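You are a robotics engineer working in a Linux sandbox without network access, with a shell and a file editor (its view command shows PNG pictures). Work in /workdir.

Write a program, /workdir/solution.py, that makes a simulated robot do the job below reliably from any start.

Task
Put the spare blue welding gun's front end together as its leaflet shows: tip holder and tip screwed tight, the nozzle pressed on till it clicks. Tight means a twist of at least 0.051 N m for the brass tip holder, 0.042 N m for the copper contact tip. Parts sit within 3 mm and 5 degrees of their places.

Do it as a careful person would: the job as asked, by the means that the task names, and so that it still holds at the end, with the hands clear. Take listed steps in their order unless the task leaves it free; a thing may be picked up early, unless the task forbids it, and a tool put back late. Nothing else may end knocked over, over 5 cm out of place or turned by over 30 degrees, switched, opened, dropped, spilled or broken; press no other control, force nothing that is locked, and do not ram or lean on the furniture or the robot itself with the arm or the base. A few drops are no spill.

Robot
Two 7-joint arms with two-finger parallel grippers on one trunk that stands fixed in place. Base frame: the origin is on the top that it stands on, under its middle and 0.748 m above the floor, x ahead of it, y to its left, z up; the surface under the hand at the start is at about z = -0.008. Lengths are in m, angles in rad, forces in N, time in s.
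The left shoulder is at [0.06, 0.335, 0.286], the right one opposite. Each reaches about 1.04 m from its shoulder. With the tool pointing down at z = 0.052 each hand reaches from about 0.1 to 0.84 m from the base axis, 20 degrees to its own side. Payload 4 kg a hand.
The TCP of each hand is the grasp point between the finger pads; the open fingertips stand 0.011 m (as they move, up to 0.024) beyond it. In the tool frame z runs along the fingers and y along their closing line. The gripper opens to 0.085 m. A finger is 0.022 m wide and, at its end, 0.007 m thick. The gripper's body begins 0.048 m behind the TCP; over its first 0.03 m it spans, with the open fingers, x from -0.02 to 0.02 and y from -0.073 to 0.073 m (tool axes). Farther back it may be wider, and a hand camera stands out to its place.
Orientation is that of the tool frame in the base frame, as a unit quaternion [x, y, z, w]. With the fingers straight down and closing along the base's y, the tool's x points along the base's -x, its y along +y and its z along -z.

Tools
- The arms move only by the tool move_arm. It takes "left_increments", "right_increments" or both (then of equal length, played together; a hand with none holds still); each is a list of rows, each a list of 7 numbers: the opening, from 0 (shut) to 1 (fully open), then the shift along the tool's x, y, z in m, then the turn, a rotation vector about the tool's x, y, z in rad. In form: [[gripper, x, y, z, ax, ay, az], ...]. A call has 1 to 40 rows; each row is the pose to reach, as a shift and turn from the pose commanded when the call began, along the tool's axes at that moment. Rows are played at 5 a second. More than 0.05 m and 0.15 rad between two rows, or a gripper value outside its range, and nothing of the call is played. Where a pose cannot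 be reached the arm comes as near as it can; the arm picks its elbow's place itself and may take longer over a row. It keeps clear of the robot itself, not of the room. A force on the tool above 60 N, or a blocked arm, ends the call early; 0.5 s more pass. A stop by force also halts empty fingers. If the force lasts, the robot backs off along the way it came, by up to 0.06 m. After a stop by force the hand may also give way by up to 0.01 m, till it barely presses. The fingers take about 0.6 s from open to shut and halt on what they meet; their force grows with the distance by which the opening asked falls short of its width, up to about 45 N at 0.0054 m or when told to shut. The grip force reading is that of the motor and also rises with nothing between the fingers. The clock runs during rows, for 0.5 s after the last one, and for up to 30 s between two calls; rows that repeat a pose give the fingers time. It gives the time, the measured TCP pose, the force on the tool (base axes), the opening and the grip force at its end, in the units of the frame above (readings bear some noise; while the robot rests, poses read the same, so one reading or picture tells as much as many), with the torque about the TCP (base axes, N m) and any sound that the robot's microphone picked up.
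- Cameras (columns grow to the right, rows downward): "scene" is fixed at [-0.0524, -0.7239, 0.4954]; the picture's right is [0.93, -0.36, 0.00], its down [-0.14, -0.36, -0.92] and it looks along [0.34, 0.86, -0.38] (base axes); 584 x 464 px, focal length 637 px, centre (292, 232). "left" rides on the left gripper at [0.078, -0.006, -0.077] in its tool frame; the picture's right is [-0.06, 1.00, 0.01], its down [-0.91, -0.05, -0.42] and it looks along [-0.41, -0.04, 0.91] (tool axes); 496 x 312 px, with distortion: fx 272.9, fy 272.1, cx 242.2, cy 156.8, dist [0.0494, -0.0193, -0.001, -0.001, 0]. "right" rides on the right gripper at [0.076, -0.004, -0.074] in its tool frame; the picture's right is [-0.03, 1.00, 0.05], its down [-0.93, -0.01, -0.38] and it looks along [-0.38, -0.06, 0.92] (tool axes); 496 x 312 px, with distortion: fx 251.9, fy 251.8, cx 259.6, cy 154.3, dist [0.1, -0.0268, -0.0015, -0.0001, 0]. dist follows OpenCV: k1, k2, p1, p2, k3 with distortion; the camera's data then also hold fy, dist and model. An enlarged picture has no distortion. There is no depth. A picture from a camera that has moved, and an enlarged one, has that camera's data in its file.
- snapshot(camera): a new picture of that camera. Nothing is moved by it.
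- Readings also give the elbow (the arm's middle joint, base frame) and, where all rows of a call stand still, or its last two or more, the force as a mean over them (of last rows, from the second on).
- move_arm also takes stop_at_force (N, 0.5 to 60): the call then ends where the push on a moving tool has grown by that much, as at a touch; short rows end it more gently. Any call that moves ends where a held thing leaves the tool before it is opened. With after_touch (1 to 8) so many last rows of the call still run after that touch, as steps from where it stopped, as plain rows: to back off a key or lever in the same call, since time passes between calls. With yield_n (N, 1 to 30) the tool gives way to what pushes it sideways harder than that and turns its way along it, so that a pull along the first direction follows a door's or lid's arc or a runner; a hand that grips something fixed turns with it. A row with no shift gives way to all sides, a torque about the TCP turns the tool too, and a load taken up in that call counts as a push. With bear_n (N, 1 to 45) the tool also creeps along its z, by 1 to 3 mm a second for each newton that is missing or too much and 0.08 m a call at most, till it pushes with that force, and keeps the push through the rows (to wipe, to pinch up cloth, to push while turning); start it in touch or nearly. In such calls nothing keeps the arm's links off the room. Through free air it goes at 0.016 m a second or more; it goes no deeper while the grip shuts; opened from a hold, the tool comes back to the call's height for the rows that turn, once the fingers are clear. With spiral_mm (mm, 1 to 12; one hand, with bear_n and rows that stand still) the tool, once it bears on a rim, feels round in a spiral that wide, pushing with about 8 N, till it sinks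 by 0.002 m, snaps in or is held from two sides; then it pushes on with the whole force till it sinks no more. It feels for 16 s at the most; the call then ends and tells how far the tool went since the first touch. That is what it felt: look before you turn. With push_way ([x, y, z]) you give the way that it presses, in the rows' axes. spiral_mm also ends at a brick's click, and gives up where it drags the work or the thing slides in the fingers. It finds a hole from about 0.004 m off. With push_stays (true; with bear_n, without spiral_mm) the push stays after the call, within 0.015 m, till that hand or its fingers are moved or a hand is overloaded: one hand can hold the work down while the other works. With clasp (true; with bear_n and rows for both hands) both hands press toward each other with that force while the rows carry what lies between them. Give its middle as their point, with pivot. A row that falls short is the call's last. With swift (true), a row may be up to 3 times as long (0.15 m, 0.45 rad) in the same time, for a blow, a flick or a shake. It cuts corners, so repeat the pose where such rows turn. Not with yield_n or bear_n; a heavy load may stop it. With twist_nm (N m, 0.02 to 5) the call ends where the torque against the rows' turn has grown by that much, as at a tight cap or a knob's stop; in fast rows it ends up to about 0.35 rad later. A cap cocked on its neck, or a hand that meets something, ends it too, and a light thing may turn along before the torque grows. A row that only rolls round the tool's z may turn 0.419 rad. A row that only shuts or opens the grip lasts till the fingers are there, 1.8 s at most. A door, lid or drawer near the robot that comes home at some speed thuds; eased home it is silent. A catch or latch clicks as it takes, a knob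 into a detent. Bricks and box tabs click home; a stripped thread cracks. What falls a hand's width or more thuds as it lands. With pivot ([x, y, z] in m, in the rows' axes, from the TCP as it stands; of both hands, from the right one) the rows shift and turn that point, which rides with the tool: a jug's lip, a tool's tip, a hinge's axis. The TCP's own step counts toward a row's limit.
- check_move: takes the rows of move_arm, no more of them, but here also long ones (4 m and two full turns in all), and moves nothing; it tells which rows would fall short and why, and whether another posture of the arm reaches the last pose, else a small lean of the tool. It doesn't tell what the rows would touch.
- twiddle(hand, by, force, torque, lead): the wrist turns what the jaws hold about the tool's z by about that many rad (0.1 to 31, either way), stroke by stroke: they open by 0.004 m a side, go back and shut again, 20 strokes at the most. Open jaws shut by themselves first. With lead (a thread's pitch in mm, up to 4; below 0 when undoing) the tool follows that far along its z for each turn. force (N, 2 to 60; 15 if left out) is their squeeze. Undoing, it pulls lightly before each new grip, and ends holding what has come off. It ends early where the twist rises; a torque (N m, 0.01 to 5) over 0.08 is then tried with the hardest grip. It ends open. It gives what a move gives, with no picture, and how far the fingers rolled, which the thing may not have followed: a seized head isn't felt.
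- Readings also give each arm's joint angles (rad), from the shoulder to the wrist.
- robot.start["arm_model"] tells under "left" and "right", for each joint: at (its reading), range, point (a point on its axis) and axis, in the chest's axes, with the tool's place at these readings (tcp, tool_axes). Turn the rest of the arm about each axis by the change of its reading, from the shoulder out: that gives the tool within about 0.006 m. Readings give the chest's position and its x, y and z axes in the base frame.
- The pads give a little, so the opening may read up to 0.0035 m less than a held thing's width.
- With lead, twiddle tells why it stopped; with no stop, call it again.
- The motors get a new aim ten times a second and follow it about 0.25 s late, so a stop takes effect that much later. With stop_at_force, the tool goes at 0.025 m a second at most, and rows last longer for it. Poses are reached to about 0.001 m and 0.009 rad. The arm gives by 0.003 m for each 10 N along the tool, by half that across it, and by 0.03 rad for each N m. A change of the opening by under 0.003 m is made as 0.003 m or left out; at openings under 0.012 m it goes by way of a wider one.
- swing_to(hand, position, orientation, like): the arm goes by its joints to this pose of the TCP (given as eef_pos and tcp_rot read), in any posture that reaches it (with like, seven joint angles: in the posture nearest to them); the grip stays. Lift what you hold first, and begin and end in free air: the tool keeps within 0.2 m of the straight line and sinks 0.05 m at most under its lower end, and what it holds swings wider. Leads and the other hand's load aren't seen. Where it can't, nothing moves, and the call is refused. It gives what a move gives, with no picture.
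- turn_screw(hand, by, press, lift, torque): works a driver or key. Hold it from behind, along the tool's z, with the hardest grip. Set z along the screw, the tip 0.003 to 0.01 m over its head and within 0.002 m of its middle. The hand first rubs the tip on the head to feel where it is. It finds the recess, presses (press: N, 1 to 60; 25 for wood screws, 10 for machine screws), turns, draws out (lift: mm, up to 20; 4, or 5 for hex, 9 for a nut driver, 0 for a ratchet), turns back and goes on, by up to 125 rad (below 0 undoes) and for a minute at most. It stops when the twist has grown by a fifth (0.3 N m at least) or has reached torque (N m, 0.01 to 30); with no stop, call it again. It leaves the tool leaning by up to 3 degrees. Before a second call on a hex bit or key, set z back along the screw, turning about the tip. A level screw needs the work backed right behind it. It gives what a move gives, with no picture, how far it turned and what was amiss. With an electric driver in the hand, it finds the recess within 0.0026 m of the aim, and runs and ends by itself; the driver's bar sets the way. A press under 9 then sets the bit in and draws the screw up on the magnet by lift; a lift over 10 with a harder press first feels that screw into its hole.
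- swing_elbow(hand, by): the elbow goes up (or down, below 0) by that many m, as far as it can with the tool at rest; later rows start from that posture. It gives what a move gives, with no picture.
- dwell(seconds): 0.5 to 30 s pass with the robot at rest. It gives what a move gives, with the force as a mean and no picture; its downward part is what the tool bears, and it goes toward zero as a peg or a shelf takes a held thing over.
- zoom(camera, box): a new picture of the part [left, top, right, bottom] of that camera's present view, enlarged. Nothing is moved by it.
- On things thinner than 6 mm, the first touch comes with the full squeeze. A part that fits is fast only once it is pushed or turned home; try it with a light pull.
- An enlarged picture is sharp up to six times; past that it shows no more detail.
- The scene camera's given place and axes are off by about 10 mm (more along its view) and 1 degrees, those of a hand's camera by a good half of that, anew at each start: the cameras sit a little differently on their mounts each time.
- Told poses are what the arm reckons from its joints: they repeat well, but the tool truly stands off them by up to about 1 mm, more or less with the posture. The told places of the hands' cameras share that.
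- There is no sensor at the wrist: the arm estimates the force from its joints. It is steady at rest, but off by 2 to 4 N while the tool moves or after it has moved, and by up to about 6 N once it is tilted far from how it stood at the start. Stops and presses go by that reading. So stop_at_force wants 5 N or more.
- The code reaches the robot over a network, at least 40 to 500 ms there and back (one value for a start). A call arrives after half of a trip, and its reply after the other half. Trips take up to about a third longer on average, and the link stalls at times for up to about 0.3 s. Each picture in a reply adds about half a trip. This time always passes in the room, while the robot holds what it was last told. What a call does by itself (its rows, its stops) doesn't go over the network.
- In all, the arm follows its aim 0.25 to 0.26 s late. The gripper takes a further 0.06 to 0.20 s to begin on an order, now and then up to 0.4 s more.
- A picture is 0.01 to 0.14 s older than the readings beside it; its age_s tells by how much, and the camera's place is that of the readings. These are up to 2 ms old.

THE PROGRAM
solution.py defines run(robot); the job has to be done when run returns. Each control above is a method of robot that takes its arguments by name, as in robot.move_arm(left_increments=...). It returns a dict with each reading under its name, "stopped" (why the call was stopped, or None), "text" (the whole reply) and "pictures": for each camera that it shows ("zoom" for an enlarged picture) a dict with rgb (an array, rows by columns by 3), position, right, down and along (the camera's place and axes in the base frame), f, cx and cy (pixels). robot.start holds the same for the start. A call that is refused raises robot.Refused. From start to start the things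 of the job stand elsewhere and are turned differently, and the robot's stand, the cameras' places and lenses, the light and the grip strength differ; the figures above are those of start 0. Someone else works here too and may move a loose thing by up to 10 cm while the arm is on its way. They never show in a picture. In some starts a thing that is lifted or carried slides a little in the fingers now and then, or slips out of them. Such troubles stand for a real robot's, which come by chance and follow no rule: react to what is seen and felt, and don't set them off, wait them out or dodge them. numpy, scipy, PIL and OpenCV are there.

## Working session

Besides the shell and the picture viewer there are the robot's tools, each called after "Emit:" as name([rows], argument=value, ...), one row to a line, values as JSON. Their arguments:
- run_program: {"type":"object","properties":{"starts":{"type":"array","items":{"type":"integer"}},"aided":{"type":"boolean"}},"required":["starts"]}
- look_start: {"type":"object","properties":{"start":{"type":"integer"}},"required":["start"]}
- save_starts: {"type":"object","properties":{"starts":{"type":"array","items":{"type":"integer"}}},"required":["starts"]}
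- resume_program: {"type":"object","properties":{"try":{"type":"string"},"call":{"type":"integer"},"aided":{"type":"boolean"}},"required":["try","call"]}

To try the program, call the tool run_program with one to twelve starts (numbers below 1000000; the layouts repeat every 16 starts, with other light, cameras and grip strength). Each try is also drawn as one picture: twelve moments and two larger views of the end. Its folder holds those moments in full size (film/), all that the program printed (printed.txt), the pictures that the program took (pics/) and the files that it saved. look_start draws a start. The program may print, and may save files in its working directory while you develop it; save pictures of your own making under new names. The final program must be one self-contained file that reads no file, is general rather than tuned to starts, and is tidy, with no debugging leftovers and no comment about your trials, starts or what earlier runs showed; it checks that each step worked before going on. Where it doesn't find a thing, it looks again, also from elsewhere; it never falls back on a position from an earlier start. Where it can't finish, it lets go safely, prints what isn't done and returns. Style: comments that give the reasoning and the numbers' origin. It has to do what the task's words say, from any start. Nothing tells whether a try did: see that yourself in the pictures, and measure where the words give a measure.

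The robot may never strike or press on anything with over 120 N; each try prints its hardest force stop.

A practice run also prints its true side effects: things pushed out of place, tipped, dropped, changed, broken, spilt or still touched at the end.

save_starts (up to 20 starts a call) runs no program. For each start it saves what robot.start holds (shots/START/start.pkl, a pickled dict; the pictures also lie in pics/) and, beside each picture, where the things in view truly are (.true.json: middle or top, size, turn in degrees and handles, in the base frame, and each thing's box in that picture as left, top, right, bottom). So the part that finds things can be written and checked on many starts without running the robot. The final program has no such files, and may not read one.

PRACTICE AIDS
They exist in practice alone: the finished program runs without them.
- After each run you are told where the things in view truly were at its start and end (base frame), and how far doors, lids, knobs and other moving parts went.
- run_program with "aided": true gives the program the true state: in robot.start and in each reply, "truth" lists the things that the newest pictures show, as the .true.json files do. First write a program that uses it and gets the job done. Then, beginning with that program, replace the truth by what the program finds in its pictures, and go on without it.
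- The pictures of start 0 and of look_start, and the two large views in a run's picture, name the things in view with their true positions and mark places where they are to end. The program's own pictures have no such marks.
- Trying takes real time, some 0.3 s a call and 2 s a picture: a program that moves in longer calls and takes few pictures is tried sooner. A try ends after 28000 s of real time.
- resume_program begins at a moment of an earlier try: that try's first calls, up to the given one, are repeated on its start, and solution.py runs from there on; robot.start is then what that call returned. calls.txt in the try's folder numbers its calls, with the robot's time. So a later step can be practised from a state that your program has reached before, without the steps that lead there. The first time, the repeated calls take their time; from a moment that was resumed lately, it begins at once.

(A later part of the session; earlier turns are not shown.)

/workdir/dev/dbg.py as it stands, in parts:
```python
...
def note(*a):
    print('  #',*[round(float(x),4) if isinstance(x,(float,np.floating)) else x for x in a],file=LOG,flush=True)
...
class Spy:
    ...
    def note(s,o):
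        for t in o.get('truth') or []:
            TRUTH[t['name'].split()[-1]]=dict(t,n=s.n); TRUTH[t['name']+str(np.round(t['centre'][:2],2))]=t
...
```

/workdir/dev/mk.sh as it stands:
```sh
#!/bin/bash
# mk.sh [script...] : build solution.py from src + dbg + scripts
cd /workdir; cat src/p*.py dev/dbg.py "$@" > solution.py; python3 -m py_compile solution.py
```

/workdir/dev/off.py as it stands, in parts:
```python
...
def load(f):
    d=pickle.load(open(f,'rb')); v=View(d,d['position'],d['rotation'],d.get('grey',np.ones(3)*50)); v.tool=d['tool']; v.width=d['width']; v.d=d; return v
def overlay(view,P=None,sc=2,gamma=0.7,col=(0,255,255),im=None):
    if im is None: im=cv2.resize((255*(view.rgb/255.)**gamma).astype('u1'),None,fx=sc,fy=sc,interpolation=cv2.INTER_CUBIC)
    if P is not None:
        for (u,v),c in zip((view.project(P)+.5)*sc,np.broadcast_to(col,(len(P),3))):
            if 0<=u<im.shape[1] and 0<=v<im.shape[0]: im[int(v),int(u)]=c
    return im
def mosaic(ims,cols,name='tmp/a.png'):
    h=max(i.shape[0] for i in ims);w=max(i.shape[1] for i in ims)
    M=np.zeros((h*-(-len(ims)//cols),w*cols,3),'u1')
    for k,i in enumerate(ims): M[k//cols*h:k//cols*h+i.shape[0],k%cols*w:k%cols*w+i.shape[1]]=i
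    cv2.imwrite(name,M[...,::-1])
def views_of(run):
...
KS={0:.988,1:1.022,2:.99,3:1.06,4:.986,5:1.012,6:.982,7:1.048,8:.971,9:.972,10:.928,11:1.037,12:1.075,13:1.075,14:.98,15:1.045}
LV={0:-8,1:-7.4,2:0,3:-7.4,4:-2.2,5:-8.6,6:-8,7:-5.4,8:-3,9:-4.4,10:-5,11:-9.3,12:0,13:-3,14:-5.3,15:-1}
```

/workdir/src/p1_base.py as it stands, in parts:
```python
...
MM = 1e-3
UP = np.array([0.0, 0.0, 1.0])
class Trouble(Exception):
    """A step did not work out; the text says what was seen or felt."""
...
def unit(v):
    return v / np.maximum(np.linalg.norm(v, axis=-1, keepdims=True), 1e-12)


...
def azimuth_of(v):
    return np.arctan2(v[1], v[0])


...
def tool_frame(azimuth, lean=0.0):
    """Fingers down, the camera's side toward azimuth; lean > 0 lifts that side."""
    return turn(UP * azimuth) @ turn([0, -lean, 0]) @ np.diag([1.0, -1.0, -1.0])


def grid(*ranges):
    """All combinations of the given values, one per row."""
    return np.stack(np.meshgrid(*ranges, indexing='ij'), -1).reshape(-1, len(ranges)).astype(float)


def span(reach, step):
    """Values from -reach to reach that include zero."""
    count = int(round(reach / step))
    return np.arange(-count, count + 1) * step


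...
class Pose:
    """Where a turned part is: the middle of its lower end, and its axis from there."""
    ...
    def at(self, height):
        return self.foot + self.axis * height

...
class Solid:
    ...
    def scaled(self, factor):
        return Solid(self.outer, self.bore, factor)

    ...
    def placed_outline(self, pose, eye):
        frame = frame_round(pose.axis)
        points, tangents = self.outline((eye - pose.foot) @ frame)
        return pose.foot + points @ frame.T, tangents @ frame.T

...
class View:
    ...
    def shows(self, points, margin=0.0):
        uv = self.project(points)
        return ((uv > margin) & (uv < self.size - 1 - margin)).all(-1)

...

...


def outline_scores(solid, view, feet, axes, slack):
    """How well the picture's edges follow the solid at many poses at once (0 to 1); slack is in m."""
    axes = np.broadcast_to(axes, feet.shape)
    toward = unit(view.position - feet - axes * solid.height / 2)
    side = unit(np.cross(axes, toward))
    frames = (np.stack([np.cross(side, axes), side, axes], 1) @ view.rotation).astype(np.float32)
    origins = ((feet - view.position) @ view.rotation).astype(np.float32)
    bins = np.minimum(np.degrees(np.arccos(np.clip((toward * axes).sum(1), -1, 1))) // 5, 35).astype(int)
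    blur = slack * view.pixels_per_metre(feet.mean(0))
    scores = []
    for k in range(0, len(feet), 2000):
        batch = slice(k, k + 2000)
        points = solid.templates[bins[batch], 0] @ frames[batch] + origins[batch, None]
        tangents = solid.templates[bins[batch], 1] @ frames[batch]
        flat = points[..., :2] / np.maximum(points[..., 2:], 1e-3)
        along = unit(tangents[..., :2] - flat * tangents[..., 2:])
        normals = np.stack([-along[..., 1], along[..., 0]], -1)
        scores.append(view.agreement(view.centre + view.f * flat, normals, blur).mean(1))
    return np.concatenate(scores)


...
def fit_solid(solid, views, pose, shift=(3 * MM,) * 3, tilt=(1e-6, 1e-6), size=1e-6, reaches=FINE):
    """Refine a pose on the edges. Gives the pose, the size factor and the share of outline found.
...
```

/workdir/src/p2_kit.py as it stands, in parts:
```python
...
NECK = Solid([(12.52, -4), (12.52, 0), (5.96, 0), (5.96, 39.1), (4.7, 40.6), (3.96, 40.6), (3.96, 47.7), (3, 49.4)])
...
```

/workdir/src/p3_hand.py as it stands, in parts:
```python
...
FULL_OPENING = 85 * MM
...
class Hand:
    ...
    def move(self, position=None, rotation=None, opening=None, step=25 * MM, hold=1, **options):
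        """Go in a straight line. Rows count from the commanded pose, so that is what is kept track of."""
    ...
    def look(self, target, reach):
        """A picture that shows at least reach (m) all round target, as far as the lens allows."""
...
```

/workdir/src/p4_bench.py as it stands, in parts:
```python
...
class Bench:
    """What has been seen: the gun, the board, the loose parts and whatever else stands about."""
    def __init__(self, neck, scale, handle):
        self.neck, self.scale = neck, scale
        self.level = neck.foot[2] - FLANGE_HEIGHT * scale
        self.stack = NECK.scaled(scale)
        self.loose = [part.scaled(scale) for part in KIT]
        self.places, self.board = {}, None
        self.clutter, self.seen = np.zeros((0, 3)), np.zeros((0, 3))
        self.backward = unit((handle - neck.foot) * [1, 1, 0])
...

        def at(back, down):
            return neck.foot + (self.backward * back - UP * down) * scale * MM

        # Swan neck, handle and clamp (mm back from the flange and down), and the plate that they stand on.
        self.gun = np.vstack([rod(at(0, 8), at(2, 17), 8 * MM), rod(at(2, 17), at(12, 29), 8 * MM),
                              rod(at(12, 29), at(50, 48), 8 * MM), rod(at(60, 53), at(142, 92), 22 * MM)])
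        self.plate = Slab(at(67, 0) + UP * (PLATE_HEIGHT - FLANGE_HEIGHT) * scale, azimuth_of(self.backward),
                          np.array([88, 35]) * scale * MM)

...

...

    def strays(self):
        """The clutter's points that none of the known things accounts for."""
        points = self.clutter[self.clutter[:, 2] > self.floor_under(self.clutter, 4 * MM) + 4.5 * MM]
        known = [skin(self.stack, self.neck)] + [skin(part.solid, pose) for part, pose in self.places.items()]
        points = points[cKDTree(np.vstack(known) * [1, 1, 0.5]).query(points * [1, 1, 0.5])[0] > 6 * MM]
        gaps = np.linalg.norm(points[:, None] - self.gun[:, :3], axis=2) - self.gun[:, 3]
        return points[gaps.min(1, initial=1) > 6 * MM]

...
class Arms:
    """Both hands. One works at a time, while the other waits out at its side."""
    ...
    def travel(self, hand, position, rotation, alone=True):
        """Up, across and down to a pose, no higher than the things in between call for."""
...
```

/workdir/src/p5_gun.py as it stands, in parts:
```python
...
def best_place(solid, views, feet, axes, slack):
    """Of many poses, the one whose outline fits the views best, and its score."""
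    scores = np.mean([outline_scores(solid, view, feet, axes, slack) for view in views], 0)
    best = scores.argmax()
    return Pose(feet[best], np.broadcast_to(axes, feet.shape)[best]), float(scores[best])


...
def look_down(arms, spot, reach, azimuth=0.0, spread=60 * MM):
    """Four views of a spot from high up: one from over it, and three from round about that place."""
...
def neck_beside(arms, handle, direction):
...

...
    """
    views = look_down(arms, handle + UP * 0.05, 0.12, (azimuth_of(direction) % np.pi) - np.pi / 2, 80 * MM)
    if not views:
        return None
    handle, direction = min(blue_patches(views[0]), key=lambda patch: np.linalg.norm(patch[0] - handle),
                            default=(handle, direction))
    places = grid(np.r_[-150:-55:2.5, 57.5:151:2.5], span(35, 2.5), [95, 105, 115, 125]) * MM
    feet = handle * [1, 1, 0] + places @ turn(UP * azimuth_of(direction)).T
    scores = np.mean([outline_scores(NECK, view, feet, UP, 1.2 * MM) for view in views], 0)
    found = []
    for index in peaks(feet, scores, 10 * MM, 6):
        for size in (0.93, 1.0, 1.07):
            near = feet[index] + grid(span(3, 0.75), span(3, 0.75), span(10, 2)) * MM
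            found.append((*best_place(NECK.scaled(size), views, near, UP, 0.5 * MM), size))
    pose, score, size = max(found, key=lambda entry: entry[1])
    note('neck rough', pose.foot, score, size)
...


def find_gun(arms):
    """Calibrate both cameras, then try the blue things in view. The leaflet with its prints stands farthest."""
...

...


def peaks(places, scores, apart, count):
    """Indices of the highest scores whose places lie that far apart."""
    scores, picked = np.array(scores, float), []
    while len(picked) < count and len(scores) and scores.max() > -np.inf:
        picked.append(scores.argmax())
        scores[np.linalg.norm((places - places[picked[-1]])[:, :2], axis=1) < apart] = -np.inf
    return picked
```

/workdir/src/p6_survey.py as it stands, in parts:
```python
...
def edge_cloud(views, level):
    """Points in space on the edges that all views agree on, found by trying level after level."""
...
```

```bash
cd /workdir && tail -45 src/p6_survey.py | head -12 && python3 - <<'E'
s=open('src/p5_gun.py').read()
s=s.replace('''    """Look for the brass neck off either end of a blue patch; gives its rough pose and the kit's size."""''','''    """Look for the brass neck off either end of a blue patch.

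    Gives its rough pose, the kit's rough size, the handle's place and the views, or None.
    """''')
s=s.replace("return (pose, size, handle) if score > 0.35 else None","return (pose, size, handle, views) if score > 0.35 else None")
s=s.replace('''def peaks(places''','''def measure_gun(arms):
    """Find the gun and measure its neck from close by. Gives the bench and the hand best placed to work there."""
    neck, size, handle, overview = find_gun(arms)
    arms.bench = rough = Bench(neck, size, handle)
    rough.take_in(overview)
    # The arms are at their most nimble about 0.47 m from the shoulder, half way through their reach.
    hand = min(arms.hands, key=lambda hand: max(abs(np.linalg.norm((place - hand.shoulder)[:2]) - 0.47)
                                                for place in (neck.foot, rough.middle)))
    rotation, views = tool_frame(azimuth_of(neck.foot - hand.shoulder)), []
    arms.travel(hand, neck.at(0.1), rotation)
    for shift in ((0, 50, 0), (0, -50, 0), (45, 0, 0)):
        hand.move(neck.at(0.1) + rotation @ shift * MM, opening=FULL_OPENING, hold=2)
        views.append(hand.look(neck.at(20 * MM), 30 * MM))
    feet = neck.foot + grid(span(4, 0.8), span(4, 0.8), span(12, 1)) * MM
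    neck, _, size = max(((*best_place(NECK.scaled(size), views, feet, UP, 0.4 * MM), size)
                         for size in 1 + span(0.12, 0.02)), key=lambda entry: entry[1])
    neck, factor, support = fit_solid(NECK.scaled(size), views, neck, size=0.03)
    note('neck', neck.foot, size * factor, support)
    if support < 0.5:
        raise Trouble("the gun's neck could not be measured")
    arms.bench = Bench(neck, size * factor, handle)
    arms.bench.take_in(overview)
    return arms.bench, hand


def peaks(places''')
open('src/p5_gun.py','w').write(s)
s=open('src/p4_bench.py').read()
s=s.replace('''        self.backward = unit((handle - neck.foot) * [1, 1, 0])
''','''        self.backward = unit((handle - neck.foot) * [1, 1, 0])
        # The search for the parts starts from the bench in front of the gun.
        self.middle = (neck.foot - 0.1 * self.backward) * [1, 1, 0] + UP * self.level
''')
s=s.replace('''    def strays(self):''','''    def take_in(self, views):
        """Replace what is known of the clutter wherever all these views reach."""
        spots = grid(np.arange(-0.1, 1, 0.02), span(1, 0.02), [self.level])
        self.seen = np.unique(np.vstack([self.seen, spots[in_all(views, spots, 4)]]), axis=0)
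        self.clutter = np.vstack([self.clutter[~in_all(views, self.clutter, 30)], edge_cloud(views, self.level)])

    def strays(self):''')
open('src/p4_bench.py','w').write(s)
s=open('src/p1_base.py').read()
s=s.replace('''def outline_scores(''','''def in_all(views, points, margin):
    return np.all([view.shows(points, margin) for view in views], 0)


def outline_scores(''')
open('src/p1_base.py','w').write(s)
E
cat > dev/x6.py <<'E'
def run(robot):
    robot=Spy(robot); arms=Arms(robot)
    B,H=measure_gun(arms)
    pickle.dump((B.neck.foot,B.scale,B.backward),open('bench.pkl','wb'))
    print(H.name,B.neck.foot,round(B.scale,3),round(B.level,4))
    for x in (0.02,-0.14,0.18):
        V=look_down(arms,B.middle+[x,0,0],0.135)
        if not V: print('no tile',x)
E
dev/mk.sh dev/x6.py
```

```text
    return Slab(board.top + x[:3] * [1, 1, 0], board.azimuth + x[3], half), support



def lying_axes(solid, azimuths):
    """The axes of a solid on its side: it tips till its middle is lowest."""
    rise = min(span(0.25, 0.005), key=solid.middle_height)
    return heading(azimuths) * np.sqrt(1 - rise ** 2) + UP * rise


def busy_pixels(view, step):
    """Pixels with edges of several directions round them; bare wood and straight rims have none."""
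```

Emit:
run_program(starts=[48,49,50,51,52,53,54,55], aided=true)

```text
start 48: the program ran to its end; ended at 107 s after 63 calls; force stops 0; side effects: none; picture: runs/020_start48/film.png
truly, at the start (base frame, m): black heat shield middle [0.387, -0.037, 0.013], turned 73.0 degrees; red insulator middle [0.224, -0.095, -0.002], turned 117.0 degrees; nozzle spring middle [0.193, -0.014, -0.001], turned 146.0 degrees; white gas diffuser middle [0.433, -0.125, 0.002], turned -10.0 degrees; brass tip holder middle [0.303, -0.12, 0.014], turned 37.0 degrees; copper contact tip middle [0.327, -0.152, 0.014], turned -84.0 degrees; gas nozzle middle [0.372, -0.098, 0.046], turned 149.0 degrees; welding gun leaflet middle [0.586, 0.111, 0.135], turned -83.0 degrees; long steel rib middle [0.376, -0.325, 0.024], turned -84.0 degrees; long steel rib middle [0.341, -0.329, 0.024], turned -84.0 degrees; long steel rib middle [0.305, -0.333, 0.024], turned -84.0 degrees; long steel rib middle [0.269, -0.337, 0.024], turned -84.0 degrees; black leg insert middle [0.472, -0.185, 0.002], turned -117.0 degrees; black leg insert middle [0.511, -0.266, 0.002], turned -54.0 degrees; hand guard middle [0.313, 0.289, -0.002], turned -85.0 degrees; black leg insert middle [0.461, -0.343, 0.002], turned -83.0 degrees
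truly, at the end (base frame, m): black heat shield middle [0.387, -0.037, 0.013], turned 73.0 degrees; red insulator middle [0.224, -0.095, -0.002], turned 117.0 degrees; nozzle spring middle [0.193, -0.014, -0.001], turned 146.0 degrees; white gas diffuser middle [0.433, -0.125, 0.002], turned -10.0 degrees; brass tip holder middle [0.303, -0.12, 0.014], turned 37.0 degrees; copper contact tip middle [0.327, -0.152, 0.014], turned -84.0 degrees; gas nozzle middle [0.372, -0.098, 0.046], turned 149.0 degrees; black leg insert middle [0.472, -0.185, 0.002], turned -117.0 degrees; gun parts board middle [0.323, -0.103, 0.007], turned -84.0 degrees; long steel rib middle [0.376, -0.325, 0.024], turned -84.0 degrees; black leg insert middle [0.511, -0.266, 0.002], turned -54.0 degrees; long steel rib middle [0.341, -0.329, 0.024], turned -84.0 degrees; welding gun leaflet middle [0.586, 0.111, 0.135], turned -83.0 degrees; long steel rib middle [0.305, -0.333, 0.024], turned -84.0 degrees; black leg insert middle [0.461, -0.343, 0.002], turned -83.0 degrees; rusty dumbbell disc middle [0.219, 0.597, 0.008], turned -129.0 degrees
left [0.2778 0.0339 0.1055] 0.975 -0.0059

start 49: the program ran to its end; ended at 98 s after 63 calls; force stops 0; side effects: none; picture: runs/020_start49/film.png
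truly, at the start (base frame, m): black heat shield middle [0.16, 0.026, 0.0], turned 7.0 degrees; red insulator middle [0.383, 0.031, -0.001], turned -95.0 degrees; nozzle spring middle [0.171, 0.065, -0.001], turned -12.0 degrees; white gas diffuser middle [0.232, 0.114, 0.002], turned 157.0 degrees; brass tip holder middle [0.269, 0.009, 0.021], turned -94.0 degrees; copper contact tip middle [0.287, -0.03, 0.015], turned -93.0 degrees; gas nozzle middle [0.341, 0.019, 0.048], turned 82.0 degrees; welding gun leaflet middle [0.557, 0.095, 0.122], turned -88.0 degrees; black leg insert middle [0.397, -0.099, 0.002], turned -104.0 degrees; hand guard middle [0.281, 0.354, -0.001], turned -49.0 degrees; long steel rib middle [0.312, -0.212, 0.025], turned -93.0 degrees; gun parts board middle [0.29, 0.021, 0.008], turned -93.0 degrees; long steel rib middle [0.275, -0.21, 0.025], turned -93.0 degrees; black leg insert middle [0.419, -0.189, 0.002], turned -118.0 degrees; long steel rib middle [0.239, -0.208, 0.025], turned -93.0 degrees; long steel rib middle [0.203, -0.206, 0.025], turned -93.0 degrees
truly, at the end (base frame, m): black heat shield middle [0.16, 0.026, 0.0], turned 7.0 degrees; red insulator middle [0.383, 0.031, -0.001], turned -95.0 degrees; nozzle spring middle [0.171, 0.065, -0.001], turned -12.0 degrees; white gas diffuser middle [0.232, 0.114, 0.002], turned 157.0 degrees; brass tip holder middle [0.269, 0.009, 0.021], turned -94.0 degrees; copper contact tip middle [0.287, -0.03, 0.015], turned -93.0 degrees; gas nozzle middle [0.341, 0.019, 0.048], turned 82.0 degrees; welding gun leaflet middle [0.557, 0.095, 0.122], turned -88.0 degrees; black leg insert middle [0.397, -0.099, 0.002], turned -104.0 degrees; gun parts board middle [0.29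, 0.021, 0.008], turned -93.0 degrees; dumbbell grip middle [0.325, 0.581, 0.046], turned -88.0 degrees; black leg insert middle [0.419, -0.189, 0.002], turned -118.0 degrees; long steel rib middle [0.312, -0.212, 0.025], turned -93.0 degrees; rusty dumbbell disc middle [0.269, 0.728, 0.007], turned -107.0 degrees; long steel rib middle [0.275, -0.21, 0.025], turned -93.0 degrees; long steel rib middle [0.239, -0.208, 0.025], turned -93.0 degrees
right [0.2722 0.156  0.11  ] 1.015 -0.006

start 50: the program ran to its end; ended at 104 s after 62 calls; force stops 0; side effects: none; picture: runs/020_start50/film.png
truly, at the start (base frame, m): black heat shield middle [0.417, -0.163, 0.007], turned 166.0 degrees; red insulator middle [0.337, 0.017, 0.006], turned -5.0 degrees; nozzle spring middle [0.34, -0.189, 0.007], turned 25.0 degrees; white gas diffuser middle [0.209, -0.182, 0.01], turned 33.0 degrees; brass tip holder middle [0.316, -0.123, 0.028], turned -4.0 degrees; copper contact tip middle [0.319, -0.154, 0.022], turned -85.0 degrees; gas nozzle middle [0.364, -0.101, 0.054], turned -5.0 degrees; welding gun leaflet middle [0.558, 0.124, 0.122], turned -84.0 degrees; long steel rib middle [0.346, -0.342, 0.03], turned -90.0 degrees; long steel rib middle [0.38, -0.342, 0.03], turned -90.0 degrees; long steel rib middle [0.312, -0.341, 0.03], turned -90.0 degrees; long steel rib middle [0.279, -0.341, 0.03], turned -90.0 degrees; long rib comb middle [0.329, -0.341, 0.012], turned -90.0 degrees; black leg insert middle [0.467, -0.291, 0.01], turned -72.0 degrees; black leg insert middle [0.446, -0.365, 0.01], turned -85.0 degrees; black leg insert middle [0.463, -0.214, 0.01], turned -97.0 degrees
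truly, at the end (base frame, m): black heat shield middle [0.417, -0.163, 0.007], turned 166.0 degrees; red insulator middle [0.337, 0.017, 0.006], turned -5.0 degrees; nozzle spring middle [0.34, -0.189, 0.007], turned 25.0 degrees; white gas diffuser middle [0.209, -0.182, 0.01], turned 33.0 degrees; brass tip holder middle [0.316, -0.123, 0.028], turned -4.0 degrees; copper contact tip middle [0.319, -0.154, 0.022], turned -85.0 degrees; gas nozzle middle [0.364, -0.101, 0.054], turned -5.0 degrees; black leg insert middle [0.463, -0.214, 0.01], turned -97.0 degrees; black leg insert middle [0.467, -0.291, 0.01], turned -72.0 degrees; gun parts board middle [0.315, -0.105, 0.015], turned -85.0 degrees; long steel rib middle [0.38, -0.342, 0.03], turned -90.0 degrees; long steel rib middle [0.346, -0.342, 0.03], turned -90.0 degrees; welding gun leaflet middle [0.558, 0.124, 0.122], turned -84.0 degrees; long steel rib middle [0.312, -0.341, 0.03], turned -90.0 degrees; black leg insert middle [0.446, -0.365, 0.01], turned -85.0 degrees; long steel rib middle [0.279, -0.341, 0.03], turned -90.0 degrees
left [0.2794 0.0285 0.115 ] 0.983 0.0027

start 51: the program ran to its end; ended at 128 s after 64 calls; force stops 0; side effects: none; picture: runs/020_start51/film.png
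truly, at the start (base frame, m): black heat shield middle [0.366, -0.359, 0.015], turned -103.0 degrees; red insulator middle [0.385, -0.199, -0.001], turned -134.0 degrees; nozzle spring middle [0.191, -0.359, 0.0], turned -120.0 degrees; white gas diffuser middle [0.332, -0.194, 0.002], turned -112.0 degrees; brass tip holder middle [0.317, -0.315, 0.022], turned 140.0 degrees; copper contact tip middle [0.309, -0.352, 0.016], turned -86.0 degrees; gas nozzle middle [0.358, -0.296, 0.05], turned 101.0 degrees; welding gun leaflet middle [0.579, -0.183, 0.133], turned -94.0 degrees; long steel rib middle [0.354, -0.529, 0.025], turned -86.0 degrees; long steel rib middle [0.318, -0.531, 0.025], turned -86.0 degrees; long steel rib middle [0.282, -0.534, 0.025], turned -86.0 degrees; black leg insert middle [0.428, -0.49, 0.003], turned -86.0 degrees; long steel rib middle [0.247, -0.536, 0.025], turned -86.0 degrees; hand guard middle [0.279, 0.058, -0.001], turned -40.0 degrees; black leg insert middle [0.433, -0.562, 0.003], turned -86.0 degrees; black leg insert middle [0.423, -0.418, 0.003], turned -86.0 degrees
truly, at the end (base frame, m): black heat shield middle [0.366, -0.359, 0.015], turned -103.0 degrees; red insulator middle [0.385, -0.199, -0.001], turned -134.0 degrees; nozzle spring middle [0.191, -0.359, 0.0], turned -120.0 degrees; white gas diffuser middle [0.332, -0.194, 0.002], turned -112.0 degrees; brass tip holder middle [0.317, -0.315, 0.022], turned 140.0 degrees; copper contact tip middle [0.309, -0.352, 0.016], turned -86.0 degrees; gas nozzle middle [0.358, -0.296, 0.05], turned 101.0 degrees; welding gun leaflet middle [0.579, -0.183, 0.133], turned -94.0 degrees; black leg insert middle [0.423, -0.418, 0.003], turned -86.0 degrees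; gun parts board middle [0.305, -0.3, 0.008], turned -86.0 degrees; black leg insert middle [0.428, -0.49, 0.003], turned -86.0 degrees; long steel rib middle [0.354, -0.529, 0.025], turned -86.0 degrees; long steel rib middle [0.318, -0.531, 0.025], turned -86.0 degrees; long steel rib middle [0.282, -0.534, 0.025], turned -86.0 degrees; black leg insert middle [0.433, -0.562, 0.003], turned -86.0 degrees
left [ 0.2723 -0.171   0.1151] 1.049 -0.0048

start 52: the program ran to its end; ended at 112 s after 63 calls; force stops 0; side effects: none; picture: runs/020_start52/film.png
truly, at the start (base frame, m): black heat shield middle [0.121, -0.01, 0.005], turned -160.0 degrees; red insulator middle [0.141, 0.055, 0.004], turned -94.0 degrees; nozzle spring middle [0.346, 0.014, 0.018], turned -98.0 degrees; white gas diffuser middle [0.1, -0.089, 0.008], turned 90.0 degrees; brass tip holder middle [0.294, -0.027, 0.019], turned 88.0 degrees; copper contact tip middle [0.327, -0.086, 0.02], turned -65.0 degrees; gas nozzle middle [0.36, -0.043, 0.051], turned 122.0 degrees; welding gun leaflet middle [0.543, -0.005, 0.138], turned -93.0 degrees; black leg insert middle [0.338, -0.168, 0.007], turned -103.0 degrees; black leg insert middle [0.375, -0.277, 0.007], turned -71.0 degrees; gun parts board middle [0.306, -0.041, 0.013], turned -65.0 degrees; black leg insert middle [0.386, -0.346, 0.007], turned -66.0 degrees; hand guard middle [0.262, 0.31, 0.003], turned -93.0 degrees; long steel rib middle [0.247, -0.318, 0.026], turned -89.0 degrees; thick brass washer middle [0.193, 0.274, 0.002], turned -93.0 degrees; long steel rib middle [0.215, -0.319, 0.026], turned -89.0 degrees
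truly, at the end (base frame, m): black heat shield middle [0.121, -0.01, 0.005], turned -160.0 degrees; red insulator middle [0.141, 0.055, 0.004], turned -94.0 degrees; nozzle spring middle [0.346, 0.014, 0.018], turned -98.0 degrees; white gas diffuser middle [0.1, -0.089, 0.008], turned 90.0 degrees; brass tip holder middle [0.294, -0.027, 0.019], turned 88.0 degrees; copper contact tip middle [0.327, -0.086, 0.02], turned -65.0 degrees; gas nozzle middle [0.36, -0.043, 0.051], turned 122.0 degrees; welding gun leaflet middle [0.543, -0.005, 0.138], turned -93.0 degrees; black leg insert middle [0.338, -0.168, 0.007], turned -103.0 degrees; gun parts board middle [0.306, -0.041, 0.013], turned -65.0 degrees; black leg insert middle [0.375, -0.277, 0.007], turned -71.0 degrees; long steel rib middle [0.247, -0.318, 0.026], turned -89.0 degrees; black leg insert middle [0.386, -0.346, 0.007], turned -66.0 degrees; long steel rib middle [0.215, -0.319, 0.026], turned -89.0 degrees
right [0.2317 0.0587 0.1117] 0.975 0.0003

start 53: the program ran to its end; ended at 121 s after 64 calls; force stops 0; side effects: none; picture: runs/020_start53/film.png
truly, at the start (base frame, m): black heat shield middle [0.256, 0.236, -0.001], turned -76.0 degrees; red insulator middle [0.154, 0.238, -0.002], turned -42.0 degrees; nozzle spring middle [0.107, 0.036, -0.002], turned -113.0 degrees; white gas diffuser middle [0.345, 0.042, 0.002], turned 35.0 degrees; brass tip holder middle [0.236, 0.124, 0.013], turned 33.0 degrees; copper contact tip middle [0.235, 0.051, 0.014], turned -89.0 degrees; gas nozzle middle [0.285, 0.103, 0.047], turned 9.0 degrees; black leg insert middle [0.411, 0.012, 0.001], turned -33.0 degrees; black leg insert middle [0.42, -0.078,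 0.001], turned -71.0 degrees; long steel rib middle [0.288, -0.127, 0.022], turned -86.0 degrees; long steel rib middle [0.254, -0.129, 0.022], turned -86.0 degrees; gun parts board middle [0.234, 0.102, 0.007], turned -89.0 degrees; black leg insert middle [0.427, -0.149, 0.001], turned -67.0 degrees; long steel rib middle [0.219, -0.132, 0.022], turned -86.0 degrees; long rib comb middle [0.237, -0.13, 0.004], turned -86.0 degrees; long steel rib middle [0.185, -0.134, 0.022], turned -86.0 degrees
truly, at the end (base frame, m): black heat shield middle [0.256, 0.236, -0.001], turned -76.0 degrees; red insulator middle [0.154, 0.238, -0.002], turned -42.0 degrees; nozzle spring middle [0.107, 0.036, -0.002], turned -113.0 degrees; white gas diffuser middle [0.345, 0.042, 0.002], turned 35.0 degrees; brass tip holder middle [0.236, 0.124, 0.013], turned 33.0 degrees; copper contact tip middle [0.235, 0.051, 0.014], turned -89.0 degrees; gas nozzle middle [0.285, 0.103, 0.047], turned 9.0 degrees; welding gun leaflet middle [0.446, 0.313, 0.124], turned -96.0 degrees; black leg insert middle [0.411, 0.012, 0.001], turned -33.0 degrees; gun parts board middle [0.234, 0.102, 0.007], turned -89.0 degrees; black leg insert middle [0.42, -0.078, 0.001], turned -71.0 degrees; long steel rib middle [0.288, -0.127, 0.022], turned -86.0 degrees; long steel rib middle [0.254, -0.129, 0.022], turned -86.0 degrees; long steel rib middle [0.219, -0.132, 0.022], turned -86.0 degrees; black leg insert middle [0.427, -0.149, 0.001], turned -67.0 degrees
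right [0.204  0.2345 0.1091] 1.008 -0.0062

start 54: the program ran to its end; ended at 142 s after 65 calls; force stops 0; side effects: none; picture: runs/020_start54/film.png
truly, at the start (base frame, m): black heat shield middle [0.199, 0.246, -0.001], turned 109.0 degrees; red insulator middle [0.148, 0.119, -0.002], turned -163.0 degrees; nozzle spring middle [0.395, 0.208, -0.001], turned 169.0 degrees; white gas diffuser middle [0.152, 0.26, 0.002], turned -91.0 degrees; brass tip holder middle [0.278, 0.133, 0.02], turned -15.0 degrees; copper contact tip middle [0.272, 0.105, 0.014], turned -84.0 degrees; gas nozzle middle [0.315, 0.159, 0.046], turned -127.0 degrees; long steel rib middle [0.335, -0.066, 0.024], turned -84.0 degrees; long steel rib middle [0.3, -0.07, 0.024], turned -84.0 degrees; black leg insert middle [0.446, 0.051, 0.002], turned -60.0 degrees; long steel rib middle [0.264, -0.074, 0.024], turned -84.0 degrees; black leg insert middle [0.475, -0.033, 0.002], turned -92.0 degrees; black leg insert middle [0.415, -0.096, 0.002], turned -84.0 degrees; long steel rib middle [0.229, -0.077, 0.024], turned -84.0 degrees; long rib comb middle [0.282, -0.072, 0.005], turned -84.0 degrees; welding gun leaflet middle [0.566, 0.369, 0.116], turned -85.0 degrees
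truly, at the end (base frame, m): black heat shield middle [0.199, 0.246, -0.001], turned 109.0 degrees; red insulator middle [0.148, 0.119, -0.002], turned -163.0 degrees; nozzle spring middle [0.395, 0.208, -0.001], turned 169.0 degrees; white gas diffuser middle [0.152, 0.26, 0.002], turned -91.0 degrees; brass tip holder middle [0.278, 0.133, 0.02], turned -15.0 degrees; copper contact tip middle [0.272, 0.105, 0.014], turned -84.0 degrees; gas nozzle middle [0.315, 0.159, 0.046], turned -127.0 degrees; black leg insert middle [0.446, 0.051, 0.002], turned -60.0 degrees; black leg insert middle [0.475, -0.033, 0.002], turned -92.0 degrees; long steel rib middle [0.335, -0.066, 0.024], turned -84.0 degrees; gun parts board middle [0.267, 0.154, 0.007], turned -84.0 degrees; welding gun leaflet middle [0.566, 0.369, 0.116], turned -85.0 degrees; long steel rib middle [0.3, -0.07, 0.024], turned -84.0 degrees; black leg insert middle [0.415, -0.096, 0.002], turned -84.0 degrees; long steel rib middle [0.264, -0.074, 0.024], turned -84.0 degrees; long rib comb middle [0.282, -0.072, 0.005], turned -84.0 degrees
right [0.2379 0.2939 0.1055] 0.974 -0.0058

start 55: the program ran to its end; ended at 96 s after 62 calls; force stops 0; side effects: none; picture: runs/020_start55/film.png
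truly, at the start (base frame, m): black heat shield middle [0.233, -0.057, 0.017], turned 34.0 degrees; red insulator middle [0.219, 0.016, 0.001], turned 158.0 degrees; nozzle spring middle [0.339, -0.035, 0.016], turned 120.0 degrees; white gas diffuser middle [0.258, 0.01, 0.004], turned -8.0 degrees; brass tip holder middle [0.267, -0.088, 0.024], turned 111.0 degrees; copper contact tip middle [0.264, -0.14, 0.018], turned -94.0 degrees; gas nozzle middle [0.32, -0.091, 0.052], turned 118.0 degrees; black leg insert middle [0.387, -0.217, 0.005], turned -120.0 degrees; black leg insert middle [0.364, -0.293, 0.005], turned -94.0 degrees; long steel rib middle [0.286, -0.321, 0.027], turned -94.0 degrees; welding gun leaflet middle [0.546, 0.053, 0.135], turned -86.0 degrees; long steel rib middle [0.25, -0.319, 0.027], turned -94.0 degrees; black leg insert middle [0.359, -0.364, 0.005], turned -94.0 degrees; long steel rib middle [0.213, -0.316, 0.027], turned -94.0 degrees; gun parts board middle [0.267, -0.088, 0.01], turned -94.0 degrees; long rib comb middle [0.232, -0.318, 0.007], turned -94.0 degrees
truly, at the end (base frame, m): black heat shield middle [0.233, -0.057, 0.017], turned 34.0 degrees; red insulator middle [0.219, 0.016, 0.001], turned 158.0 degrees; nozzle spring middle [0.339, -0.035, 0.016], turned 120.0 degrees; white gas diffuser middle [0.258, 0.01, 0.004], turned -8.0 degrees; brass tip holder middle [0.267, -0.088, 0.024], turned 111.0 degrees; copper contact tip middle [0.264, -0.14, 0.018], turned -94.0 degrees; gas nozzle middle [0.32, -0.091, 0.052], turned 118.0 degrees; welding gun leaflet middle [0.546, 0.053, 0.135], turned -86.0 degrees; black leg insert middle [0.387, -0.217, 0.005], turned -120.0 degrees; gun parts board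 middle [0.267, -0.088, 0.01], turned -94.0 degrees; black leg insert middle [0.364, -0.293, 0.005], turned -94.0 degrees; long steel rib middle [0.286, -0.321, 0.027], turned -94.0 degrees; slotted steel plate middle [0.225, -0.635, -0.002], turned -96.0 degrees; long steel rib middle [0.25, -0.319, 0.027], turned -94.0 degrees; welding table leaflet middle [0.522, -0.62, 0.135], turned -93.0 degrees; black leg insert middle [0.359, -0.364, 0.005], turned -94.0 degrees
left [0.2504 0.0453 0.1151] 1.043 -0.0041
```

```bash
cd /workdir && cat > tmp/t5.py <<'E'
exec(open('dev/off.py').read())
ims=[]
for s in range(48,56):
    A=views_of(f'020_start{s}'); V=[v for v in A if v.d['who']=='measure_gun']; foot,k,back=pickle.load(open(f'runs/020_start{s}/bench.pkl','rb'))
    p=Pose(foot,UP); S=NECK.scaled(k)
    py,ky,sup=fit_solid(S,V[:2],p,size=.03)
    S0=NECK.scaled(KS[s%16]); R=V[0].tool[1]
    single=[fit_solid(S0,[v],p,shift=(9*MM,)*3)[0].foot-foot for v in V]
    print(s,V[0].d['hand'],'k',round(k,3),'ky',round(k*ky,3),'KS',KS[s%16],'sup',round(sup,2),'single(tool)',[(d@R*1e3).round(1).tolist() for d in single],'f',round(V[0].f), 'h',round((foot[2]*1e3-LV[s%16])/KS[s%16],1))
    if s in(48,53):
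        for v in V: ims.append(overlay(v,S.placed_outline(p,v.position)[0],sc=2)[:,250:750])
mosaic(ims,3)
E
python3 tmp/t5.py
```

```text
48 left k 0.975 ky 0.975 KS 0.988 sup 0.74 single(tool) [[-1.3, -0.7, 2.6], [-1.1, 0.6, 2.4], [-1.9, 0.0, 2.5]] f 961 h 114.9
49 right k 1.015 ky 1.015 KS 1.022 sup 0.8 single(tool) [[-0.5, -0.3, 1.1], [-0.6, 0.4, 1.6], [-1.0, -0.0, 1.4]] f 970 h 114.8
50 left k 0.983 ky 0.985 KS 0.99 sup 0.66 single(tool) [[-0.1, -0.2, 0.8], [-0.7, 0.4, 1.4], [-1.0, 0.1, 1.4]] f 915 h 116.2
51 left k 1.049 ky 1.053 KS 1.06 sup 0.49 single(tool) [[-0.9, -0.5, 1.7], [-0.5, 0.4, 2.1], [-1.4, 0.1, 2.1]] f 911 h 115.5
52 right k 0.975 ky 0.974 KS 0.986 sup 0.77 single(tool) [[-0.9, -0.5, 1.9], [-1.2, 0.8, 2.4], [-1.4, -0.0, 2.1]] f 916 h 115.5
53 right k 1.008 ky 1.008 KS 1.012 sup 0.79 single(tool) [[-0.3, -0.1, 0.5], [-0.4, 0.2, 0.8], [-0.4, 0.2, 0.8]] f 923 h 116.3
54 right k 0.974 ky 0.975 KS 0.982 sup 0.72 single(tool) [[-0.4, -0.3, 1.2], [-0.8, 0.4, 1.6], [-1.4, 0.0, 1.4]] f 866 h 115.6
55 left k 1.043 ky 1.043 KS 1.048 sup 0.78 single(tool) [[-0.2, -0.2, 0.5], [-0.5, 0.3, 1.0], [-0.8, -0.0, 1.2]] f 906 h 115.0
```

View /workdir/tmp/a.png

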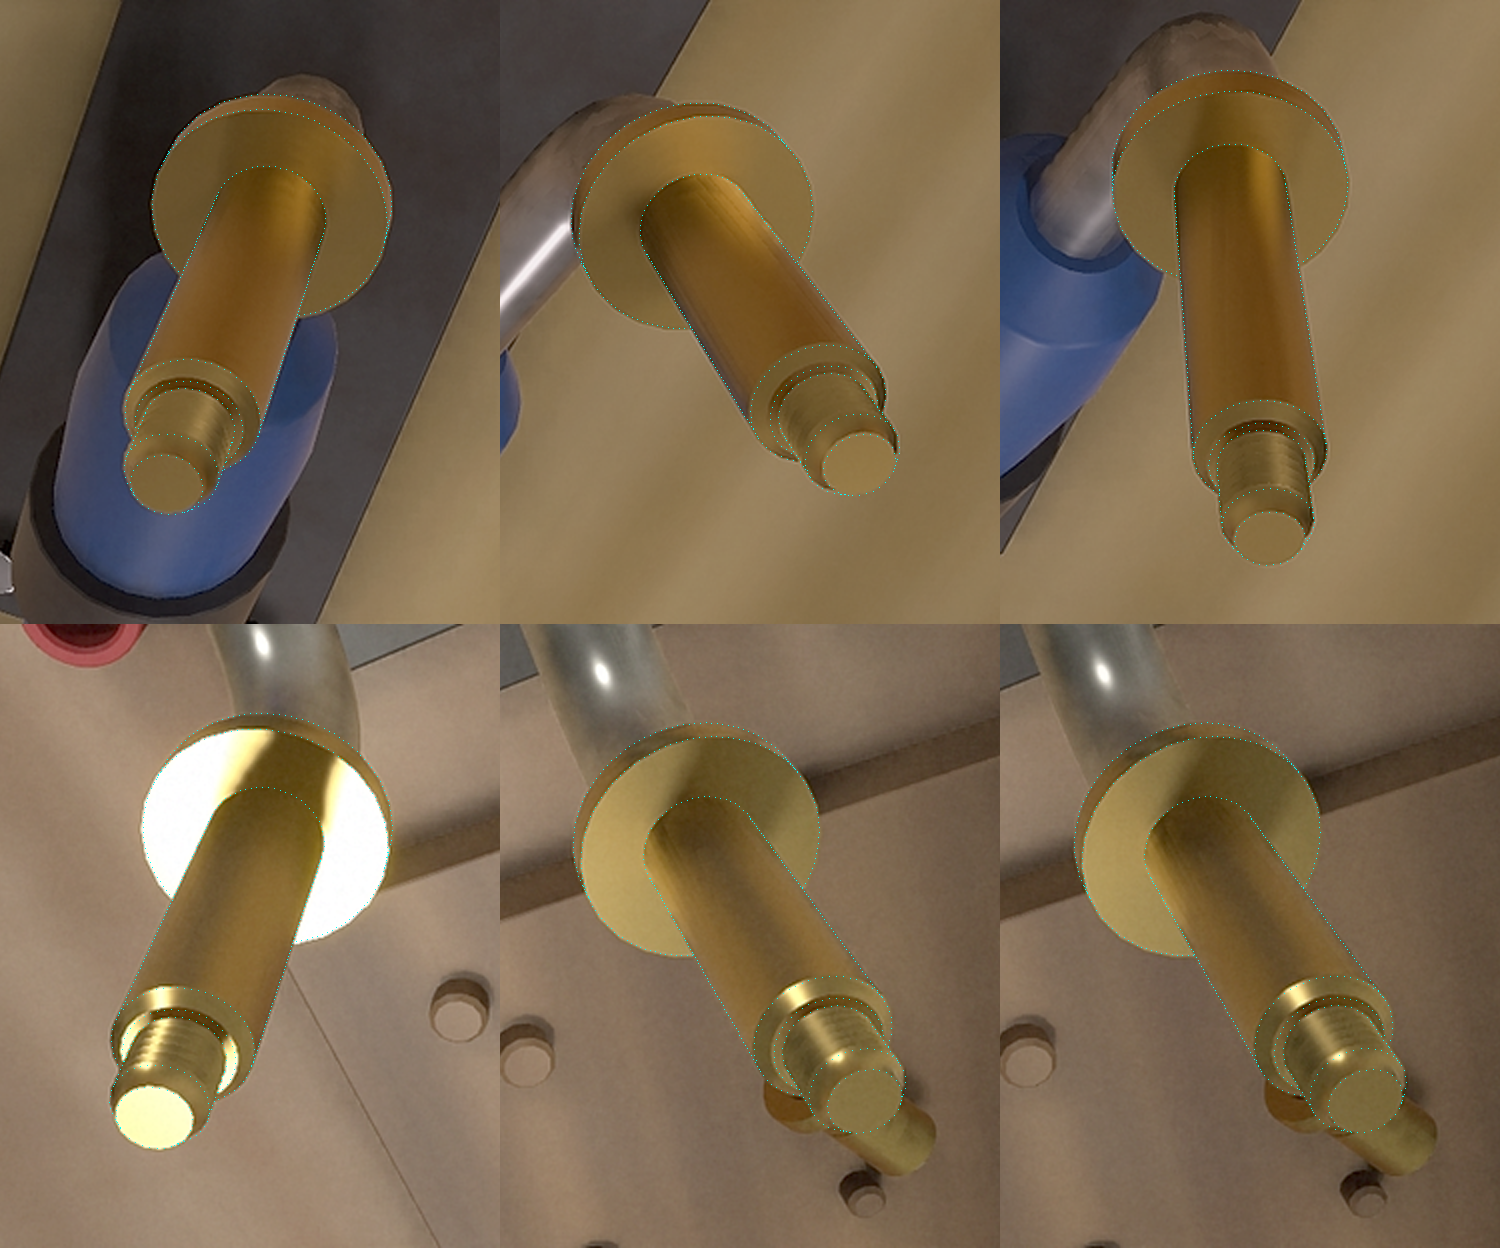

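```bash
cd /workdir && grep -n "measure_gun" runs/020_start53/log.txt runs/020_start48/log.txt | cut -c1-330; grep -l "out of reach\|REFUSED" runs/020*/log.txt
```

```text
runs/020_start53/log.txt:8:8 zoom l find_gun<measure_gun v4
runs/020_start53/log.txt:16:16 zoom r find_gun<measure_gun v8
runs/020_start53/log.txt:29:28 64.5 swing r travel<measure_gun  [203.9, 234.1, 328.6] F [0.2, 0.3, -0.3] w 85.1  
runs/020_start53/log.txt:30:29 66.5 move_ r travel<measure_gun  [204.0, 234.1, 208.6] F [0.7, -1.0, 0.9] w 85.1  
runs/020_start53/log.txt:31:30 68.0 move_ r measure_gun<run  [252.6, 222.3, 208.9] F [0.1, 0.1, -1.9] w 85.1  
runs/020_start53/log.txt:32:31 zoom r measure_gun<run v13
runs/020_start53/log.txt:33:32 70.4 move_ r measure_gun<run  [156.2, 245.7, 209.1] F [-0.1, 0.8, 0.2] w 85.1  
runs/020_start53/log.txt:34:33 zoom r measure_gun<run v14
runs/020_start53/log.txt:35:34 71.8 move_ r measure_gun<run  [156.3, 245.7, 209.2] F [-0.3, 0.7, 0.0] w 85.1  {'right hand out of reach, approached as far as the arm can': 'row 1 (row 1: the arm would meet the other arm; short by 0.022 m and 0.0 rad)'}
runs/020_start53/log.txt:36:35 zoom r measure_gun<run v15
runs/020_start48/log.txt:8:8 zoom l find_gun<measure_gun v4
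runs/020_start48/log.txt:16:16 zoom r find_gun<measure_gun v8
runs/020_start48/log.txt:28:27 56.2 swing l travel<measure_gun  [277.4, 33.9, 234.7] F [0.5, -0.2, -0.6] w 85.3  
runs/020_start48/log.txt:29:28 57.4 move_ l travel<measure_gun  [277.5, 34.0, 204.9] F [-0.6, -0.4, 0.6] w 85.3  
runs/020_start48/log.txt:30:29 58.9 move_ l measure_gun<run  [236.8, 4.5, 205.1] F [0.1, -0.2, -0.5] w 85.3  
runs/020_start48/log.txt:31:30 zoom l measure_gun<run v13
runs/020_start48/log.txt:32:31 61.1 move_ l measure_gun<run  [318.2, 63.2, 205.2] F [-0.8, -0.5, -0.8] w 85.3  
runs/020_start48/log.txt:33:32 zoom l measure_gun<run v14
runs/020_start48/log.txt:34:33 63.1 move_ l measure_gun<run  [303.8, -2.5, 205.1] F [-1.2, -0.6, 0.1] w 85.3  
runs/020_start48/log.txt:35:34 zoom l measure_gun<run v15
runs/020_start53/log.txt
runs/020_start54/log.txt
```

```bash
cd /workdir && grep -v zoom runs/020_start53/log.txt | sed -n '9,22p' | cut -c1-150; grep "out of reach" runs/020_start54/log.txt | cut -c1-330; grep -B3 "out of reach" runs/020_start54/log.txt | cut -c1-130; tail -c 600 runs/020_start53/calls.txt
```

```text
17 40.4 swing r travel<withdraw  [236.3, -672.5, 420.2] F [1.8, 0.9, 0.6] w 85.1  
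18 42.9 swing l travel<look_down  [247.2, 348.2, 360.1] F [0.3, 0.1, -2.1] w 85.1  
19 44.2 move_ l look_down<neck_beside  [247.6, 348.0, 360.0] F [0.3, 0.1, -2.1] w 85.1  
21 46.5 move_ l look_down<neck_beside  [321.3, 379.5, 359.6] F [0.1, 0.8, -1.4] w 85.1  
23 48.9 move_ l look_down<neck_beside  [183.4, 396.4, 359.3] F [0.5, 0.8, -0.7] w 85.1  
25 51.2 move_ l look_down<neck_beside  [236.9, 268.5, 360.2] F [0.0, -0.2, -0.5] w 85.1  
  # neck rough [0.2042 0.2341 0.109 ] 0.4829 1.0
27 57.5 swing l travel<withdraw  [231.2, 674.4, 420.0] F [0.4, -0.9, -1.2] w 85.1  
28 64.5 swing r travel<measure_gun  [203.9, 234.1, 328.6] F [0.2, 0.3, -0.3] w 85.1  
29 66.5 move_ r travel<measure_gun  [204.0, 234.1, 208.6] F [0.7, -1.0, 0.9] w 85.1  
30 68.0 move_ r measure_gun<run  [252.6, 222.3, 208.9] F [0.1, 0.1, -1.9] w 85.1  
32 70.4 move_ r measure_gun<run  [156.2, 245.7, 209.1] F [-0.1, 0.8, 0.2] w 85.1  
34 71.8 move_ r measure_gun<run  [156.3, 245.7, 209.2] F [-0.3, 0.7, 0.0] w 85.1  {'right hand out of reach, approached as far as the arm can': 'row 1
  # neck [0.204  0.2345 0.1091] 1.0079 0.7744
32 73.5 move_ r measure_gun<run  [195.0, 306.2, 203.4] F [0.7, -0.2, -1.4] w 84.7  {'right hand out of reach, approached as far as the arm can': 'row 5 (row 5: the arm would meet the other arm; short by 0.005 m and 0.0 rad)'}
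29 69.3 move_ r travel<measure_gun  [238.4, 293.9, 203.0] F [-1.9, -0.9, 1.1] w 84.7  
30 71.2 move_ r measure_gun<run  [286.9, 279.9, 202.3] F [-1.5, -0.7, 0.3] w 85.1  
31 zoom r measure_gun<run v13
32 73.5 move_ r measure_gun<run  [195.0, 306.2, 203.4] F [0.7, -0.2, -1.4] w 84.7  {'right hand out of reach, approached as far as
arm
31 68.3 s zoom
32 70.4 s move_arm
33 70.7 s zoom
34 71.8 s move_arm
35 72.2 s zoom
36 75.0 s move_arm
37 79.2 s swing_to
38 80.6 s move_arm
39 80.9 s zoom
40 82.6 s move_arm
41 82.8 s zoom
42 84.8 s move_arm
43 85.1 s zoom
44 87.0 s move_arm
45 87.4 s zoom
46 89.5 s swing_to
47 90.9 s move_arm
48 91.2 s zoom
49 92.9 s move_arm
50 93.2 s zoom
51 95.0 s move_arm
52 95.3 s zoom
53 97.2 s move_arm
54 97.6 s zoom
55 107.3 s swing_to
56 112.2 s swing_to
57 113.6 s move_arm
58 113.9 s zoom
59 115.6 s move_arm
60 115.9 s zoom
61 117.8 s move_arm
62 118.0 s zoom
63 119.9 s move_arm
64 120.5 s zoom
```

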